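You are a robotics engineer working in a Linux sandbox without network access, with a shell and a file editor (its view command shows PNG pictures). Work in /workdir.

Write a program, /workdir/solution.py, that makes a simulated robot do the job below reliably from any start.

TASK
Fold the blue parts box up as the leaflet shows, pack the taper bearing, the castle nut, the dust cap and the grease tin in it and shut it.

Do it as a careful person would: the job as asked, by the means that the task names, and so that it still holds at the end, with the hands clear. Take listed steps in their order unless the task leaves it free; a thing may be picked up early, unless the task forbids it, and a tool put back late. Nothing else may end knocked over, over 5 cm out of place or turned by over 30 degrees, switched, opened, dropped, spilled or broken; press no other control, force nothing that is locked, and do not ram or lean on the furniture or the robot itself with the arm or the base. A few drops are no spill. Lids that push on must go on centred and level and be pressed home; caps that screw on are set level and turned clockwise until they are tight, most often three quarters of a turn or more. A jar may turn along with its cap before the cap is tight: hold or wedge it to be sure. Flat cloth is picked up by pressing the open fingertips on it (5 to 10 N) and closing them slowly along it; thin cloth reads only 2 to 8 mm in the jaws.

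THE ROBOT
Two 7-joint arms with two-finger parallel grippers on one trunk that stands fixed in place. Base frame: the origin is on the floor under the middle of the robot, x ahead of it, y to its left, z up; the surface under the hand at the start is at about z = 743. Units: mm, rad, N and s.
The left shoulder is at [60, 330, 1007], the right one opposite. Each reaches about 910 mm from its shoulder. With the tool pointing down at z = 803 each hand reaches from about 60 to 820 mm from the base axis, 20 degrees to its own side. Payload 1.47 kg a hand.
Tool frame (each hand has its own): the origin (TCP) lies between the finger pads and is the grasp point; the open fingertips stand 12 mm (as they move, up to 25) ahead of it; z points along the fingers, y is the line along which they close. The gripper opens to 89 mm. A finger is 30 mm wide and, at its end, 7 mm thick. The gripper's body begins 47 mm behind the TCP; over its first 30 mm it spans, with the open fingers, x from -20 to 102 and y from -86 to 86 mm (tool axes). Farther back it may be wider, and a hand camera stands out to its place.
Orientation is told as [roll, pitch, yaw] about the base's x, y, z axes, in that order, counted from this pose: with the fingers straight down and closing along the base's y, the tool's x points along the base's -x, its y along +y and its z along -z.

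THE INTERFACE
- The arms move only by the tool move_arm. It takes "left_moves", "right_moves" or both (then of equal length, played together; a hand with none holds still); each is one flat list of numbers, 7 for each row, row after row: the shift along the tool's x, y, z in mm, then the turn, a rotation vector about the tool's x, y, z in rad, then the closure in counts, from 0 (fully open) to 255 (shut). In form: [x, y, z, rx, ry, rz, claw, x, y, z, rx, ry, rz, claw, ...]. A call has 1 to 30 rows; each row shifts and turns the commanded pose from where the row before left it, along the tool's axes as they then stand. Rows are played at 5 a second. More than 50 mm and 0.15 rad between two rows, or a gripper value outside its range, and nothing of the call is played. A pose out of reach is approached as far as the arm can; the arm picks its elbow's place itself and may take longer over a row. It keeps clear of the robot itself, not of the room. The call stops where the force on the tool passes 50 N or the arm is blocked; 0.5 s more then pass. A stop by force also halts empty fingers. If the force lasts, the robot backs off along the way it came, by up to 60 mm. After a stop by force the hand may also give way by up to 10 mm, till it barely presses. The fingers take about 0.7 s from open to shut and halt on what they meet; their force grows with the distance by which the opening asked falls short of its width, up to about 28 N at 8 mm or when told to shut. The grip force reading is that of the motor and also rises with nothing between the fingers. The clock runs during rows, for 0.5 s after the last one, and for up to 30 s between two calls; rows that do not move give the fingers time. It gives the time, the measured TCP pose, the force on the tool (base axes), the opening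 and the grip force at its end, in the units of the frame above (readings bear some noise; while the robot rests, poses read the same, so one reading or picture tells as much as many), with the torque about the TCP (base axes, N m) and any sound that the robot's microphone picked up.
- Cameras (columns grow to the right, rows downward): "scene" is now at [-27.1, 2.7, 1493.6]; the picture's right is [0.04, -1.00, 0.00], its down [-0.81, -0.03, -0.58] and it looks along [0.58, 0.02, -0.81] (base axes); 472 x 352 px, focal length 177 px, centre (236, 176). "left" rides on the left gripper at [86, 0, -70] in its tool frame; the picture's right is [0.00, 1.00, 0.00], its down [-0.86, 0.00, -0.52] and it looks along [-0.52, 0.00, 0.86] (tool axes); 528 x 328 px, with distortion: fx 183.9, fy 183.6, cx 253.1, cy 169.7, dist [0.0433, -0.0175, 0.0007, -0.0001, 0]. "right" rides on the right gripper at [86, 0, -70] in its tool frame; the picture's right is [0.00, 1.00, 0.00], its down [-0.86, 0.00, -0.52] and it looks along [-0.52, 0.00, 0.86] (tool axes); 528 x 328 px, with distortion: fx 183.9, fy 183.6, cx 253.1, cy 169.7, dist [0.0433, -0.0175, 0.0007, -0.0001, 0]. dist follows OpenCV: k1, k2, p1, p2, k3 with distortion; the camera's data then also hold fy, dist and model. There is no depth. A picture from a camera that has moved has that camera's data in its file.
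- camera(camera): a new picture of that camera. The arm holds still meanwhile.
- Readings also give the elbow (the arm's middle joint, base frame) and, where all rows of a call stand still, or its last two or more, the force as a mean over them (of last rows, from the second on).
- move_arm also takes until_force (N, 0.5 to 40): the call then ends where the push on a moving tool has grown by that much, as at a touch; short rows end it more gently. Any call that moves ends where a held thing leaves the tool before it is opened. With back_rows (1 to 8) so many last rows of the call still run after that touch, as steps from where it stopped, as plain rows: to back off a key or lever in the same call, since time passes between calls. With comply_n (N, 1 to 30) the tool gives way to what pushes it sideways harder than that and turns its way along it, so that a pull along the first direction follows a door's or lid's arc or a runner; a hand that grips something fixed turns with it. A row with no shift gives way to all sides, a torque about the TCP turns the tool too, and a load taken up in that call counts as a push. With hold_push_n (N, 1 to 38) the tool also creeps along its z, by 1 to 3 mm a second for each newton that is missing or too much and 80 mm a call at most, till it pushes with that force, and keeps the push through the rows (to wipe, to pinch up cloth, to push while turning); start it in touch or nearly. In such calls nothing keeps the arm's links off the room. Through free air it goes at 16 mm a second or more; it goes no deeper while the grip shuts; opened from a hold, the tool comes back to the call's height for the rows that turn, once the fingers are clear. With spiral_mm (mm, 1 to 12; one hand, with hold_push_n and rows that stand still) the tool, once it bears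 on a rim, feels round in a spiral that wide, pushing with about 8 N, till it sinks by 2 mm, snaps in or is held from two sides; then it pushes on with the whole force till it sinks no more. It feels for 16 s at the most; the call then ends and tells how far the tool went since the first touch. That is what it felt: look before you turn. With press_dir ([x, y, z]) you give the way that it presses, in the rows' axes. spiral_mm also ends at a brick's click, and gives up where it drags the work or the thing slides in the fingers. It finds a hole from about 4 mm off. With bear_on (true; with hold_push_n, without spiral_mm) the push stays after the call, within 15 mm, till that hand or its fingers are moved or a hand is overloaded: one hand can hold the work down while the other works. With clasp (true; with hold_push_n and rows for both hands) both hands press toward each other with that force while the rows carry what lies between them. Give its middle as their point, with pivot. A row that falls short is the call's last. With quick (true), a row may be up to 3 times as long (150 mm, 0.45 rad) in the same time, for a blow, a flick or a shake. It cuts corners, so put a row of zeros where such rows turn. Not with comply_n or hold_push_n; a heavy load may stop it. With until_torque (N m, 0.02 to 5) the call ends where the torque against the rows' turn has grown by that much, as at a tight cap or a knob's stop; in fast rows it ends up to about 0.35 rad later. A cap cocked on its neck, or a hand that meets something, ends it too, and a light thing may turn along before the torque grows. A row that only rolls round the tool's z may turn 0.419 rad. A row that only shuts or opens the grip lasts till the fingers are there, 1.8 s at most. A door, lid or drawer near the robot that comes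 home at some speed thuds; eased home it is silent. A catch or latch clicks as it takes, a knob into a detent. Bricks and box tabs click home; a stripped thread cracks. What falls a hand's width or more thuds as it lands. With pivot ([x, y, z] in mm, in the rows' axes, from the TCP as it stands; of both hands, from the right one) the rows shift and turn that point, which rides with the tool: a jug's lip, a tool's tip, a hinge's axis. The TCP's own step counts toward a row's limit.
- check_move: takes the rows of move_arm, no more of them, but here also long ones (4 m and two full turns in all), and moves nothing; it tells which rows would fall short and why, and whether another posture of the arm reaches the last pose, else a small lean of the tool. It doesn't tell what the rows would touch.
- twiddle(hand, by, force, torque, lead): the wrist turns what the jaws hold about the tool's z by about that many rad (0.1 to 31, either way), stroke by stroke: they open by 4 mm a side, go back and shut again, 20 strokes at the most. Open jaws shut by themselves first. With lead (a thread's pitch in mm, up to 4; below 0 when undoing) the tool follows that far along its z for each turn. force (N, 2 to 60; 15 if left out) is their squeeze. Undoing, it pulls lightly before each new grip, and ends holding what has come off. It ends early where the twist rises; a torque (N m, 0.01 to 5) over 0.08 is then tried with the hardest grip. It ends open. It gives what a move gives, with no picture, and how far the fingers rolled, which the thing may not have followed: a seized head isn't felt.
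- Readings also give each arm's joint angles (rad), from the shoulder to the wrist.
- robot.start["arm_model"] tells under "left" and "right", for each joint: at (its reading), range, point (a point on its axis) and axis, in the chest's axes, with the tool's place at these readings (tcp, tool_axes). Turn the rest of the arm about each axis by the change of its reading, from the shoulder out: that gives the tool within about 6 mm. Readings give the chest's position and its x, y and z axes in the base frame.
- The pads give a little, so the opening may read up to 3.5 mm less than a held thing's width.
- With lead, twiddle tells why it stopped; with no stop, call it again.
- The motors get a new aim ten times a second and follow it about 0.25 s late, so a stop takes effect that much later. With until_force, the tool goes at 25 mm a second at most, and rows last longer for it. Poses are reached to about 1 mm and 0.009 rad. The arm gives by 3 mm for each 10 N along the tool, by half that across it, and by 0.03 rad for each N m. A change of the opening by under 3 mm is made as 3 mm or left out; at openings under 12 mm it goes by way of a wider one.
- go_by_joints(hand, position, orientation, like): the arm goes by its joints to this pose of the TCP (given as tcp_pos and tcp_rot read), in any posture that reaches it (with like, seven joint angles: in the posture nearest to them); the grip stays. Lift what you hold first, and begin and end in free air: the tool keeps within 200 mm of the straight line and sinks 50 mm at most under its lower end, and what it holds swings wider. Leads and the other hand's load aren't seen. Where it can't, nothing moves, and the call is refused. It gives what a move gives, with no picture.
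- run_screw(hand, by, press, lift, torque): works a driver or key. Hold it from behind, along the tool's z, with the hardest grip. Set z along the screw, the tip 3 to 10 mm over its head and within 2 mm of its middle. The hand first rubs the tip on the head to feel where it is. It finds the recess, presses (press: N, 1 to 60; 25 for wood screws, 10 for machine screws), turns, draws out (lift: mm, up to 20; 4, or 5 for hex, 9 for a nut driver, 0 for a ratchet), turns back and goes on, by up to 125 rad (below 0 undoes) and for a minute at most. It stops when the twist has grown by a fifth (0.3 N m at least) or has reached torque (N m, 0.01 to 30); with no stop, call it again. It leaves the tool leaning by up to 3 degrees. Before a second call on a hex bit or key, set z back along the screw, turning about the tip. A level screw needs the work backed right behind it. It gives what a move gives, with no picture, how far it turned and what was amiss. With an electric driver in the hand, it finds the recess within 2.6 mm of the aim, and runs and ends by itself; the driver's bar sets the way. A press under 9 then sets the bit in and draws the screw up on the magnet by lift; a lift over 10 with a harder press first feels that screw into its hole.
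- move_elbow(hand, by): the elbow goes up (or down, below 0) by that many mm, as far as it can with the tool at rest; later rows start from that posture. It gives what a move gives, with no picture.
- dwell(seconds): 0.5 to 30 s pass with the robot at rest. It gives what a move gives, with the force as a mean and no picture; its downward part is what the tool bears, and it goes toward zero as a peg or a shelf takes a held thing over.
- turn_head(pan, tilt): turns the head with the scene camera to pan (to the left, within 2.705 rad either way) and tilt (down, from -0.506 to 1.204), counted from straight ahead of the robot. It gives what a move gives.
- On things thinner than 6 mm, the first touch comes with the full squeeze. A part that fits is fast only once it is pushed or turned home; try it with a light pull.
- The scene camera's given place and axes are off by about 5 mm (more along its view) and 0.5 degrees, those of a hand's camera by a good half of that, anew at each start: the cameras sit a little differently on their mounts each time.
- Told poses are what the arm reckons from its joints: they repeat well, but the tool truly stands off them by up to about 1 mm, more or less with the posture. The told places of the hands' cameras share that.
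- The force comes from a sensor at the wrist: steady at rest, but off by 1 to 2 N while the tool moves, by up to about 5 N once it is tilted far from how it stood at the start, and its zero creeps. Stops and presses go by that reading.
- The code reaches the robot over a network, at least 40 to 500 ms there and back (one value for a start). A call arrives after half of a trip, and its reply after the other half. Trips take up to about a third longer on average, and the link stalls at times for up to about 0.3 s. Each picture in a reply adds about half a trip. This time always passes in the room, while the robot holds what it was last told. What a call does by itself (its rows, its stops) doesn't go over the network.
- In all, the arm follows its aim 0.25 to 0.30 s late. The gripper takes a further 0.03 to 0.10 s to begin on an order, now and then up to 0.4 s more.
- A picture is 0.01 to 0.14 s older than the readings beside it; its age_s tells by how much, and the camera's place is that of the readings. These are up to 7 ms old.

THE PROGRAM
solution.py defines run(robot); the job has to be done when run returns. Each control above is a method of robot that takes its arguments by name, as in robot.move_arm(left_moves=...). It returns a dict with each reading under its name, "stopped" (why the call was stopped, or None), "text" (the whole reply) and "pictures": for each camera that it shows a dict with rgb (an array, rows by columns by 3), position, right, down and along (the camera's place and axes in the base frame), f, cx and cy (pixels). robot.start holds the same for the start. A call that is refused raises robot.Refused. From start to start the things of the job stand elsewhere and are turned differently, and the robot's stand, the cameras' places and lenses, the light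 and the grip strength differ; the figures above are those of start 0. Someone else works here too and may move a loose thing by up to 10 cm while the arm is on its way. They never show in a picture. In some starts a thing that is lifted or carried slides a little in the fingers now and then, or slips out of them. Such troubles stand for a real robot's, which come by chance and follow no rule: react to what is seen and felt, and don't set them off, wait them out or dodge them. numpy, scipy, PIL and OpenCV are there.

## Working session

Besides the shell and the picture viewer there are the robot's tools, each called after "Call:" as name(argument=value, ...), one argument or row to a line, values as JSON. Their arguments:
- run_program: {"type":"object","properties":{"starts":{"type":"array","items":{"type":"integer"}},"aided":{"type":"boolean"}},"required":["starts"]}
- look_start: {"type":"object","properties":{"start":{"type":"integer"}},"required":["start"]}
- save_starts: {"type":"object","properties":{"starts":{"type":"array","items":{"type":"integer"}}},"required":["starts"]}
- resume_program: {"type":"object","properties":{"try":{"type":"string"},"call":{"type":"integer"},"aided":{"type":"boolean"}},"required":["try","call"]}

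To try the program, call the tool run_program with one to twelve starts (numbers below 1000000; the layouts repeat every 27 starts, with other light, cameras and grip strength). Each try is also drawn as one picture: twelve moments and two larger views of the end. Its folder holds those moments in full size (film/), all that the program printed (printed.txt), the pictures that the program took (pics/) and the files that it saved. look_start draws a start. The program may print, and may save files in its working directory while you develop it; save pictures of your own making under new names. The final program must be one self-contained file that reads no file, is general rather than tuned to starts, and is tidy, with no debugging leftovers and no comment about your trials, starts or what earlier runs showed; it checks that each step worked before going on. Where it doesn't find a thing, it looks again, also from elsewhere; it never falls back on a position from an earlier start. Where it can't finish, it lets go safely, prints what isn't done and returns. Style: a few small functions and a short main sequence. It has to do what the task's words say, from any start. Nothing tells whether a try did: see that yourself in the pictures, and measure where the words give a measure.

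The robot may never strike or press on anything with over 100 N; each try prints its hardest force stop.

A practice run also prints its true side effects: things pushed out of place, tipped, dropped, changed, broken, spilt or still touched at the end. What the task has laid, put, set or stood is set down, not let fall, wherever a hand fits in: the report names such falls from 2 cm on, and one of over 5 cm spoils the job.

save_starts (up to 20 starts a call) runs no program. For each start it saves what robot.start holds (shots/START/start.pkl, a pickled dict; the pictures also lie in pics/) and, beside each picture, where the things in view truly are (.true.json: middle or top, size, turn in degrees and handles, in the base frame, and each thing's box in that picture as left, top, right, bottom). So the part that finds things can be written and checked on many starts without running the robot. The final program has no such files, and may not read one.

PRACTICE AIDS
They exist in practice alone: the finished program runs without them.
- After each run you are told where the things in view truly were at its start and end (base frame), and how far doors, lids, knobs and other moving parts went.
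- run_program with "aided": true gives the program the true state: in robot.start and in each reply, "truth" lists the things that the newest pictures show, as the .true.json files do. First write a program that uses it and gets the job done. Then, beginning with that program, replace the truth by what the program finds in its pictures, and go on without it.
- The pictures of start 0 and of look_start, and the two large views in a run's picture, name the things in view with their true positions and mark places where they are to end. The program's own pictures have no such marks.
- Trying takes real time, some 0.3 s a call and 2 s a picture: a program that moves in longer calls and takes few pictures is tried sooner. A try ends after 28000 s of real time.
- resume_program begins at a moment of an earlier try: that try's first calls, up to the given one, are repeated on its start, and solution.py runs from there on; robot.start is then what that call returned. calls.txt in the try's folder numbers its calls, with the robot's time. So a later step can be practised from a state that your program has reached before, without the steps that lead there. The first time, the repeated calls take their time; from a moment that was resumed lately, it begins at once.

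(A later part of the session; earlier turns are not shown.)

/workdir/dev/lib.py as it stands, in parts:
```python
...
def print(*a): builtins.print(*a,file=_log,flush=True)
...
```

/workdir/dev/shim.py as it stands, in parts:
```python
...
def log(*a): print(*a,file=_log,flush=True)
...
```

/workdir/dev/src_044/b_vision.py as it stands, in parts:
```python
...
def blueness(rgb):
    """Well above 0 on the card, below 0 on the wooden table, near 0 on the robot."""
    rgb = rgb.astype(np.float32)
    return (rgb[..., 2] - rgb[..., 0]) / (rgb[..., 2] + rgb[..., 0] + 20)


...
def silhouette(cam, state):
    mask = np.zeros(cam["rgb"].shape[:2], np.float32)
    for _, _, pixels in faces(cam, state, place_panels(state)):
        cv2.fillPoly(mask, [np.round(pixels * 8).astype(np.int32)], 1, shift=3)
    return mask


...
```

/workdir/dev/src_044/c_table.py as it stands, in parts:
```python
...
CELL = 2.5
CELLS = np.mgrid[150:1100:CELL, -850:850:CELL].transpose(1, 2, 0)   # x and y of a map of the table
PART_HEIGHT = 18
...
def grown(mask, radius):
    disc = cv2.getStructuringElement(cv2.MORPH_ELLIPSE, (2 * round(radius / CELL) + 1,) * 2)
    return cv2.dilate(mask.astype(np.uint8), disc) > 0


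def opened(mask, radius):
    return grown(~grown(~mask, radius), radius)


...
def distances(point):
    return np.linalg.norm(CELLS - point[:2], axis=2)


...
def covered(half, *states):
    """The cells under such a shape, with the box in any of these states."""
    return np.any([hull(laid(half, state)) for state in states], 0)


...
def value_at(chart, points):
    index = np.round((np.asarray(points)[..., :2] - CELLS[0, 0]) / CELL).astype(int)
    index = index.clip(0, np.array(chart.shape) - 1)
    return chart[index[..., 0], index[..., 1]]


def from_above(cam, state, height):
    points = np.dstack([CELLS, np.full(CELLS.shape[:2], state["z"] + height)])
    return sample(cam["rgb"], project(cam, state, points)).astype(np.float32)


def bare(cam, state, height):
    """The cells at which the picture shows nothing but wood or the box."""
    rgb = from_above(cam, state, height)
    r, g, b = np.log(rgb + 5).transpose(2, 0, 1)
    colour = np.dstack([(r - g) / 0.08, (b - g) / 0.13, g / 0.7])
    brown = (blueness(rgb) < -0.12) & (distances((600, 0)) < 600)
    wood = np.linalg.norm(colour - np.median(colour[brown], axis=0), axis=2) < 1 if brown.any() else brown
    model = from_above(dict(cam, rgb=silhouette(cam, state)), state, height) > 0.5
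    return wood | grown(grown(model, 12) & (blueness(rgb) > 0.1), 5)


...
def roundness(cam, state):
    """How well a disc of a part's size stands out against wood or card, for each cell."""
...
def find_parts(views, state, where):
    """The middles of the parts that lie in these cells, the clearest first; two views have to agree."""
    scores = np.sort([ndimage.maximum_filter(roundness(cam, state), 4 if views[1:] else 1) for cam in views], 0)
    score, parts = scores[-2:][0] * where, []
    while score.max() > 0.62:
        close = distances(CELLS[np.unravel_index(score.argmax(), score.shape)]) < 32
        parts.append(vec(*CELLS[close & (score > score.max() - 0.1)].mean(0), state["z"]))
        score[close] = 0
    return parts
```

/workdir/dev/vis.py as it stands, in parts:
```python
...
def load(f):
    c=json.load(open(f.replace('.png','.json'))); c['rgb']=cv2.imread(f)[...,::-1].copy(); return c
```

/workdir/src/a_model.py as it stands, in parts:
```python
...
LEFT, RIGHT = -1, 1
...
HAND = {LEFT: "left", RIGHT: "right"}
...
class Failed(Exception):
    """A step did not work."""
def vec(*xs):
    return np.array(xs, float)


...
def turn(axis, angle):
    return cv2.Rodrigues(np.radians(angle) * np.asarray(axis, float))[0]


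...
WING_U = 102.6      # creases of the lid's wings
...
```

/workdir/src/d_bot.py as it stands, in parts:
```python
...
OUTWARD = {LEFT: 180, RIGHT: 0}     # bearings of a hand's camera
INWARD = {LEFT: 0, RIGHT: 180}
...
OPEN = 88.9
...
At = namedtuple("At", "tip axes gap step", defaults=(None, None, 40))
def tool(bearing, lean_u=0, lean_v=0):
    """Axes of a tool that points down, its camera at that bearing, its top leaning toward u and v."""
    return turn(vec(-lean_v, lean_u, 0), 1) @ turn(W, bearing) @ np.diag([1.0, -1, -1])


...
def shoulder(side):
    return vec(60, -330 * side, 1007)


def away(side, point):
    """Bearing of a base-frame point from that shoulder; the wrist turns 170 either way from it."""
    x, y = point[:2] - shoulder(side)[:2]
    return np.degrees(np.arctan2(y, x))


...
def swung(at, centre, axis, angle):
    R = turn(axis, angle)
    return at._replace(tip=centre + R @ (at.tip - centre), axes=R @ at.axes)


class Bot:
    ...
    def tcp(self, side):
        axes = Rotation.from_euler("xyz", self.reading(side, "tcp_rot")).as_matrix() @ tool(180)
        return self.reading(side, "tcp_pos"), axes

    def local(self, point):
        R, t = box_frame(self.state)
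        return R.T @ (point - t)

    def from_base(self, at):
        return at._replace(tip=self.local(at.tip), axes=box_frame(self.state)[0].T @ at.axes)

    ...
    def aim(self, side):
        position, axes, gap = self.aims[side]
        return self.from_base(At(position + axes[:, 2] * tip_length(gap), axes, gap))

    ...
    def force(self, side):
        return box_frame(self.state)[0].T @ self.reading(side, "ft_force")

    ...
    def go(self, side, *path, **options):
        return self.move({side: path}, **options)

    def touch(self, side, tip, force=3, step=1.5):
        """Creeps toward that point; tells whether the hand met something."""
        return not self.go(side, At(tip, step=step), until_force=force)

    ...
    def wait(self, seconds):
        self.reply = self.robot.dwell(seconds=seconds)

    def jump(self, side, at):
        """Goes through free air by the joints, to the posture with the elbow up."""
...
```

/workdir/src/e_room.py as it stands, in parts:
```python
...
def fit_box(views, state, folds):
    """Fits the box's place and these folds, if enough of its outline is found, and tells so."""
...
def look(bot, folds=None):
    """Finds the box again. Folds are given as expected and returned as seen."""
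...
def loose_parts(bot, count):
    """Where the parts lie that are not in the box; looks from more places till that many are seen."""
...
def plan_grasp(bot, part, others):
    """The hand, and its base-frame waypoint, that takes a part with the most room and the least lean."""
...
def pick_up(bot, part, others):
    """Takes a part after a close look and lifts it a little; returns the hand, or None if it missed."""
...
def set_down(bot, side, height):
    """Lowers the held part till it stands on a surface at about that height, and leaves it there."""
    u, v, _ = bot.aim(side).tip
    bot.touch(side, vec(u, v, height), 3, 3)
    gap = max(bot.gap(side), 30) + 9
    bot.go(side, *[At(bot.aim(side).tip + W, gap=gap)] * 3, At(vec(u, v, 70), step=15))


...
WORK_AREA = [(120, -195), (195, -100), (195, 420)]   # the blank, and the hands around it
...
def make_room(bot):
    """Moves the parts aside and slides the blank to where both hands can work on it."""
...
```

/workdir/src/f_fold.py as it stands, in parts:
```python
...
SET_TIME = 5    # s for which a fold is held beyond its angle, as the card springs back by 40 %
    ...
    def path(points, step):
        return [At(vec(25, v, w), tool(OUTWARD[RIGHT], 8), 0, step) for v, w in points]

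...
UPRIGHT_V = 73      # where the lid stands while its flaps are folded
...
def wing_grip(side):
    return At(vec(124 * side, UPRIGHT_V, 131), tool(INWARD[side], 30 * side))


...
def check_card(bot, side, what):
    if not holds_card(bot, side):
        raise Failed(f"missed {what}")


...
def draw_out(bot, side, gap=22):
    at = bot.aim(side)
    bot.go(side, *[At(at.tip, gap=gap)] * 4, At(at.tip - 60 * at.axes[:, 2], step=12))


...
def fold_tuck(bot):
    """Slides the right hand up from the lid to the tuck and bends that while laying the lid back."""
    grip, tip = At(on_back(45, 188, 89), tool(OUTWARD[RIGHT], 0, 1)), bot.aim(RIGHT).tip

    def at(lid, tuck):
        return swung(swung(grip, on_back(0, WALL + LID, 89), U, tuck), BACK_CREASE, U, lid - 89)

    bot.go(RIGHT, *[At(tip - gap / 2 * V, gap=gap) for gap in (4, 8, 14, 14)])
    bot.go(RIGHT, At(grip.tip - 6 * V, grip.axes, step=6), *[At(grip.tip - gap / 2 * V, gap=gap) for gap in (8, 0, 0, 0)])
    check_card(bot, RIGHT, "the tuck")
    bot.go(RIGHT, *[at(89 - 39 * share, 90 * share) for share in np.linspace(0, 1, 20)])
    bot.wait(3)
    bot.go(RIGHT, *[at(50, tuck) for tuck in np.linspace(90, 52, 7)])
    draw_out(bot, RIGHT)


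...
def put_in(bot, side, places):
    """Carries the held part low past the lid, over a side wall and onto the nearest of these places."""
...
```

```bash
cd /workdir && grep -E "LLW|RLW" runs/047_start30/log.txt | cut -c1-130 | head -16; cat > dev/t7.py <<'E'
import sys
exec(open('/workdir/dev/V').read().split("if __name__")[0])
rows=[]
for r,c in (('047_start47',(700,-100)),('047_start28',(680,0))):
    D=load(r); n,views,st,fo,T=[D[k] for k in D if len(D[k][1])==7][0]; st=defaultdict(float,st)
    i,j=((vec(*c)-CELLS[0,0])/CELL).astype(int); crop=lambda a:a[i-60:i+70,j-60:j+70][::-1,::-1]
    rows.append(np.hstack([crop(from_above(cam,st,9))[...,::-1] for cam in views[:5]]))
    rows.append(np.hstack([np.dstack([crop(~opened(bare(cam,st,9),4))*120.]*2+[crop(roundness(cam,st)).clip(0)*255]) for cam in views[:5]]))
    for nm in ('taper bearing','grease tin'): print(r,nm,[round(float((roundness(cam,st)*(distances(vec(*T[nm]['centre']))<15)).max()),2) for cam in views])
cv2.imwrite('dev/m.png',cv2.resize(np.vstack(rows).astype(np.uint8),None,fx=2,fy=2,interpolation=cv2.INTER_NEAREST))
E
python3 dev/t7.py
```

```text
 .256 595s raise_lid:1047 l [-62.2 -65.2  11.9] F[-2. -1.  6.] g10.0 r [130.  116.2  61. ] F[ 1.  0. -2.] g88.8 FW=91 RLW=6
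 .259 605s raise_lid:1051 r [124.3  72.9 130.5] F[1. 2. 1.] g2.8 lid=2 RLW=0
 .267 622s fold_wing:1064 r [ 96.6  51.4 130.9] F[-1. -1.  1.] g3.2 BW=82 lid=8 RLW=105
 .269 629s fold_wing:1066 r [112.6  53.5 130.5] F[ 2. -1.  2.] g3.2 RLW=61
 .271 637s fold_wing:1069 r [ 80.8  61.  127.9] F[ 1. -2.  1.] g31.2 RLW=129
 .272 640s fold_wing:1070 r [ 78.1  65.8 128.3] F[-4. -2.  1.] g14.8 RLW=160
 .274 649s fold_wing:1072 r [170.5  49.4 198.5] F[-0.  0.  1.] g52.0 RLW=94
 .287 684s fold_wing:1064 l [-96.6  51.9 131.3] F[ 3. -1.  0.] g3.2 LLW=104
 .289 691s fold_wing:1066 l [-112.9   53.7  131.5] F[ 1. -0.  0.] g2.8 LLW=59
 .291 699s fold_wing:1069 l [-97.2  66.  125.8] F[-19.  -1.  -0.] g31.2 LLW=92
 .292 701s fold_wing:1070 l [-95.7  69.5 125.8] F[-19.  -5.  -0.] g20.4 LLW=94
 .294 711s fold_wing:1072 l [-170.4   49.2  198. ] F[-0. -1. -0.] g52.0 LLW=74
fit 315 fold_lid_flaps n=431 err [-0.4  1.8] 0.7 BW 44/82 lid -0/0 LF 52/49 LLW 81/74 RLW 92/94
 .432 967s lower:1191 r [ 25.9 -37.4 117.4] F[0. 0. 1.] g76.4 LLW=71 lid=40
047_start47 taper bearing [0.87, 0.32, 0.32, 0.61, 0.42, 0.3, 0.29]
047_start47 grease tin [0.96, 0.62, 0.91, 0.59, 0.99, 0.58, 0.88]
047_start28 taper bearing [0.91, 0.97, 0.64, 0.66, 0.68, 0.89, 0.63]
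047_start28 grease tin [0.93, 0.0, 0.36, 0.36, 0.6, 0.0, 0.29]
```

View /workdir/dev/m.png

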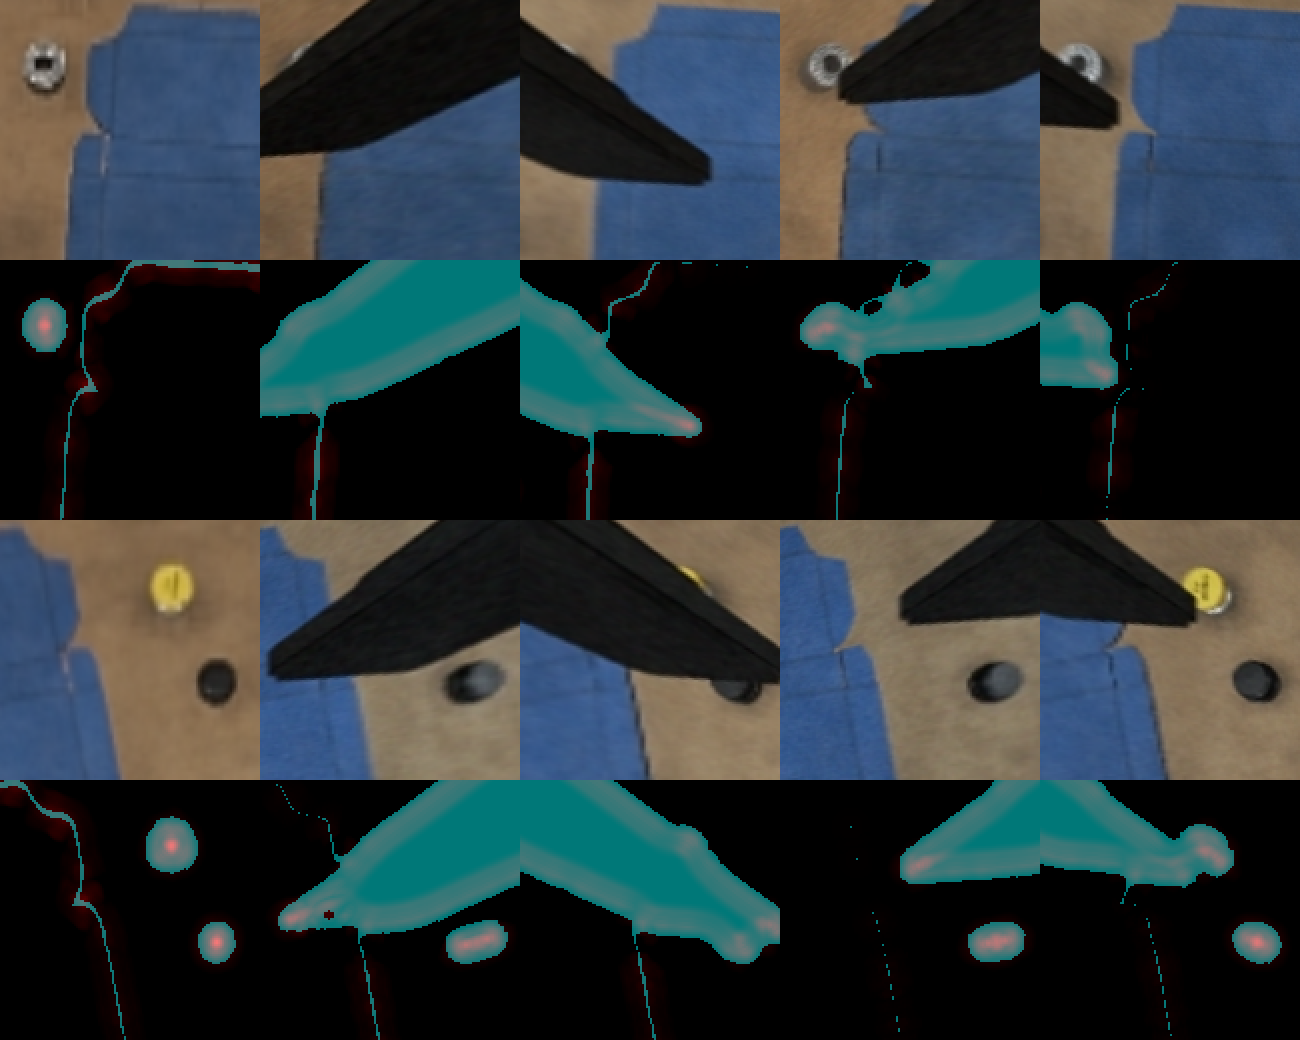

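```bash
cd /workdir && dev/V 047_start39 2 302
```

```text
(no output)
```

View /workdir/dev/m.png

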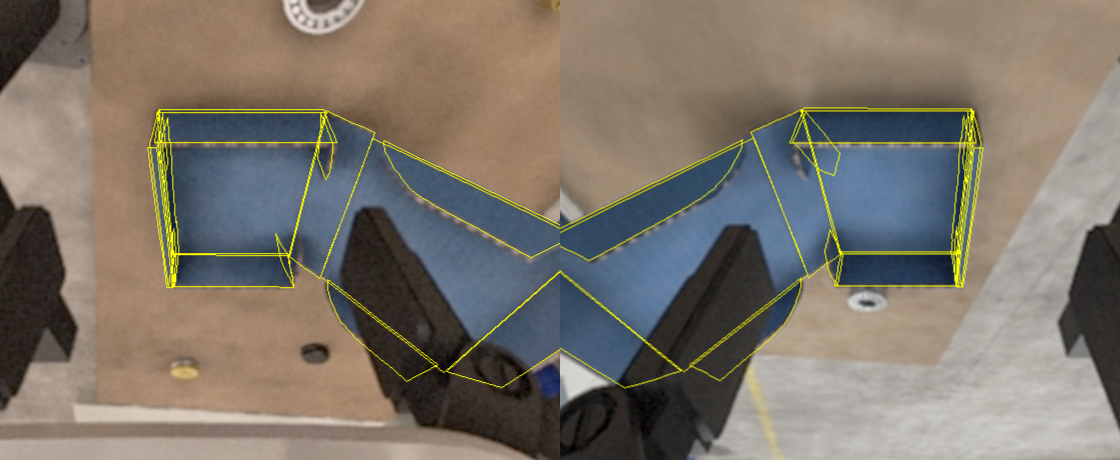

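```bash
cd /workdir && cp -r src dev/src_047 && dev/P <<'E'
@@ c
def bare(cam, state, height):
...
    return wood | grown(grown(model, 12) & (blueness(rgb) > 0.1), 5)
==>
def wooden(rgb):
    r, g, b = np.log(rgb + 5).transpose(2, 0, 1)
    colour = np.dstack([(r - g) / 0.08, (b - g) / 0.13, g / 0.7])
    brown = (blueness(rgb) < -0.12) & (distances((600, 0)) < 600)
    return np.linalg.norm(colour - np.median(colour[brown], axis=0), axis=2) < 1 if brown.any() else brown


def bare(cam, state, height):
    """The cells at which the picture shows nothing but wood or the box."""
    rgb = from_above(cam, state, height)
    model = from_above(dict(cam, rgb=silhouette(cam, state)), state, height) > 0.5
    return wooden(rgb) | grown(grown(model, 12) & (blueness(rgb) > 0.1), 5)
@@ c
    """The middles of the parts that lie in these cells, the clearest first; two views have to agree."""
...
    while score.max() > 0.62:
==>
    """The middles of the parts in these cells, the clearest first: round in some view, and wood in none."""
    scores = np.sort([roundness(cam, state) for cam in views], 0)
    score, parts = (0.8 * scores[-1] + 0.2 * scores[-2:][0].clip(0.3)) * where, []
    for cam in views:
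        score[opened(wooden(from_above(cam, state, PART_HEIGHT / 2)), 15)] = 0
    while score.max() > 0.68:
@@ c
score.shape)]) < 32
==>
score.shape)]) < 36
@@ e
    x, y = [(430, 470), (500, 330), (370, 560)][attempt % 3]
==>
    x, y, bearing = [(430, 470, 90), (500, 330, 125), (370, 560, 115)][attempt]
@@ e
tool(-90 * side, 0, -8 * side))))
==>
tool(-bearing * side, 0, -8 * side))))
@@ e
    side, grasp = plan_grasp(bot, part, others)
...
At(at.tip + 90 * back))
==>
    side, grasp = plan_grasp(bot, part, others)
    at = bot.from_base(grasp)
    back, unwound = -at.axes[:, 2], tool(away(side, part) - bot.state["yaw"])
    bot.go(side, At(bot.aim(side).tip, unwound), At(at.tip + 170 * back, at.axes, OPEN), At(at.tip + 90 * back))
@@ e
range(-135, 136, 15)
==>
range(-105, 106, 15)
@@ e
    bot.touch(side, vec(u, v, height), 3, 3)
==>
    bot.touch(side, vec(u, v, height), 4, 3)
@@ e
def park(bot, part, others, taken):
...
        set_down(bot, side, 0)
==>
def park(bot, side, part, others, taken):
    """Sets the part just lifted down on the nearest free place that is easy to reach."""
    free = ~grown(taken, 50) & (bot.on_table > 60) & (bot.off_stand > 125)
    free &= (abs(distances(shoulder(side)) - 470) < 170) & (side * (bot.state["y"] - CELLS[..., 1]) > 0)
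    for other in others:
        free &= distances(other) > 90
    place = vec(*CELLS[free][distances(part)[free].argmin()], part[2]) if free.any() else part
    axes = turn(W, away(side, place) - away(side, part)) @ bot.aim(side).axes
    bot.go(side, At(bot.local(place) + 29 * W, axes, step=20))
    set_down(bot, side, 0)
@@ e
    taken = grown(taken, 35) | far | (bot.off_stand < 100)
...
        park(bot, part, [other for other in parts if other is not part], taken)
==>
    awkward = grown(taken, 35) | far | (bot.off_stand < 100)
    for _ in range(10):
        part, *others = sorted(loose_parts(bot, 4), key=lambda place: (not value_at(awkward, place), place[0]))
        if not value_at(awkward, part):
            return
        side = pick_up(bot, part, others)
        if side:
            park(bot, side, part, others, taken)
@@ f
        if side:
            put_in(bot, side, places)
==>
        if side and bot.aim(side).axes[2, 2] > -0.98:
            park(bot, side, part, others, covered(WORK_AREA, bot.state))    # a leaning hand won't fit in the tray
        elif side:
            put_in(bot, side, places)
@@ f
    for _ in range(10):
        part, *others = sorted(loose_parts(bot, len(places))
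==>
    for _ in range(14):
        part, *others = sorted(loose_parts(bot, len(places))
@@ f
        bot.go(side, At(place + 62 * W), At(place + 30 * W, step=12))
==>
        bot.go(side, At(place + 62 * W))
@@ f
def fold_wing(bot, side):
...
    look(bot, dict(back=82, lid=7))
==>
@retried
def crease_wing(bot, side):
    """Squeezes a wing against the lid, so that it springs back to just over a right angle."""
    def astride(u, behind, gap, up=0, step=40):
        return At(vec(u * side, UPRIGHT_V + behind - gap / 2, 128 + up), tool(INWARD[side], 45 * side), gap, step)

    bot.go(side, astride(170, 8, 26, 70), astride(165, 8, 26, 25), astride(140, 8, 26))
    if bot.go(side, astride(95, 8, 26, step=4), astride(80, 5, 26, step=4), until_force=10):
        bot.go(side, *[astride(80, 1.5, gap) for gap in (25, 21, 17, 13, 13)])
        bot.wait(SET_TIME)
        bot.go(side, *[astride(80, 3, gap) for gap in (22, 32, 42, 52, 52)])
    bot.go(side, astride(135, 3, 52, 20, 10), astride(170, 3, 52, 70),
           At(vec(150 * side, 50, 215), tool(INWARD[side]), OPEN))
    return look(bot, {("wing", side): 95, "back": 81, "lid": 8})[0] > 87


def fold_wing(bot, side):
    """Turns the pinched wing in as far as the hand can follow, then creases it."""
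    def turned(angles):
        return [swung(wing_grip(side), vec(WING_U * side, UPRIGHT_V, 0), -side * W, angle) for angle in angles]

    bot.go(side, *turned(np.linspace(0, 105, 16)))
    bot.wait(3)
    bot.go(side, *turned(np.linspace(105, 60, 7)))
    check_card(bot, side, "a wing")
    draw_out(bot, side)
    crease_wing(bot, side)
    bot.go(side, At(vec(190 * side, -30, 200)))
    bot.jump(side, At(vec(190 * side, -60, 170), tool(OUTWARD[side], 20 * side)))
@@ f
    bot.go(RIGHT, *[at(50, tuck) for tuck in np.linspace(90, 52, 7)])
==>
    bot.go(RIGHT, *[at(50, tuck) for tuck in np.linspace(90, 52, 7)])
    check_card(bot, RIGHT, "the tuck")
    bot.state["tuck"] = 49
@@ f
    _, _, tuck, *wings = look(bot, OPEN_LID | {("wing", side): 94 for side in HAND})
...
did not stay folded")
==>
    look(bot, OPEN_LID)
@@ f
OPEN_LID = dict(back=43, lid=0, tuck=49)
==>
OPEN_LID = dict(back=43, lid=0)
@@ f
def lid_opening(bot, **expected):
...
    return 180 - back - lid
==>
def lid_opening(bot, back, lid, tuck=49):
    bot.state["tuck"] = tuck
    return 180 - sum(look(bot, dict(back=back, lid=lid)))
@@ d
        for side in paths:
            if stopped or np.linalg.norm(self.force(side)) < 2:
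==>
        for side in paths:
            if "out of reach" in text and not stopped:
                if np.linalg.norm(self.tcp(side)[0] - self.aims[side][0]) > 40:
                    raise Failed("a hand could not reach its place")
            elif stopped or np.linalg.norm(self.force(side)) < 2:
E
cat > dev/t8.py <<'E'
# offline check of part finding on all saved surveys
import sys,zlib,base64
exec(open('/workdir/dev/V').read().split("if __name__")[0])
from multiprocessing import Pool
NAMES=('taper bearing','castle nut','dust cap','grease tin')
def one(r):
    cv2.setNumThreads(0)
    r=os.path.basename(r); out=[]
    try: d=pickle.loads(zlib.decompress(base64.b64decode(open(f'runs/{r}/make_room.txt').read().split()[1])))
    except Exception: return ''
    calls=[int(l.split()[1]) for l in open(f'runs/{r}/log.txt') if l.startswith('fit') and 'loose_parts' in l]
    D=load(r); E=[]
    for c in calls:
        n,views,st,fo,T=D[c]; st=defaultdict(float,st)
        if not all(k in T for k in NAMES): continue
        fit_box(views,st,{})
        tray=covered([(110,-75),(110,75)],st)&(st['front']>45)
        where=(d['on_table']>5)&(d['off_stand']>15)&~tray
        P=find_parts(views,st,where); true=[vec(*T[k]['centre'][:2]) for k in NAMES if not value_at(tray,T[k]['centre'])]
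        e=[min([np.linalg.norm(p[:2]-t) for t in true]+[999]) for p in P]; E+=[x for x in e if x<25]
        if len(P)!=len(true) or max(e+[0])>15: out.append(f"{c}({len(views)}v,{len(true)}t):"+','.join(f"{x:.0f}"+(str(p[:2].astype(int)) if x>15 else '') for x,p in zip(e,P)))
    return f"{r} n={len(calls)} max {max(E+[0]):.0f} "+' '.join(out)
if __name__=='__main__':
    for l in Pool(4).map(one,sorted(sum((glob.glob(f'runs/{a}_*') for a in sys.argv[1:]),[]))): print(l[:260])
E
time python3 dev/t8.py 043 044 047
```

```text
043_start20 n=5 max 7 
043_start26 n=3 max 7 
043_start33 n=3 max 6 
043_start5 n=5 max 9 
044_start26 n=8 max 7 
044_start37 n=8 max 10 
044_start47 n=6 max 6 
044_start5 n=9 max 8 
047_start28 n=3 max 12 
047_start29 n=10 max 6 76(3v,4t):3,4,6
047_start30 n=8 max 8 
047_start31 n=7 max 13 
047_start34 n=10 max 10 
047_start35 n=9 max 5 
047_start39 n=3 max 4 
047_start47 n=7 max 7 
real	0m52.454s
user	1m30.740s
sys	0m10.167s
```

```bash
cd /workdir && dev/B
```

```text
1361 lines
```

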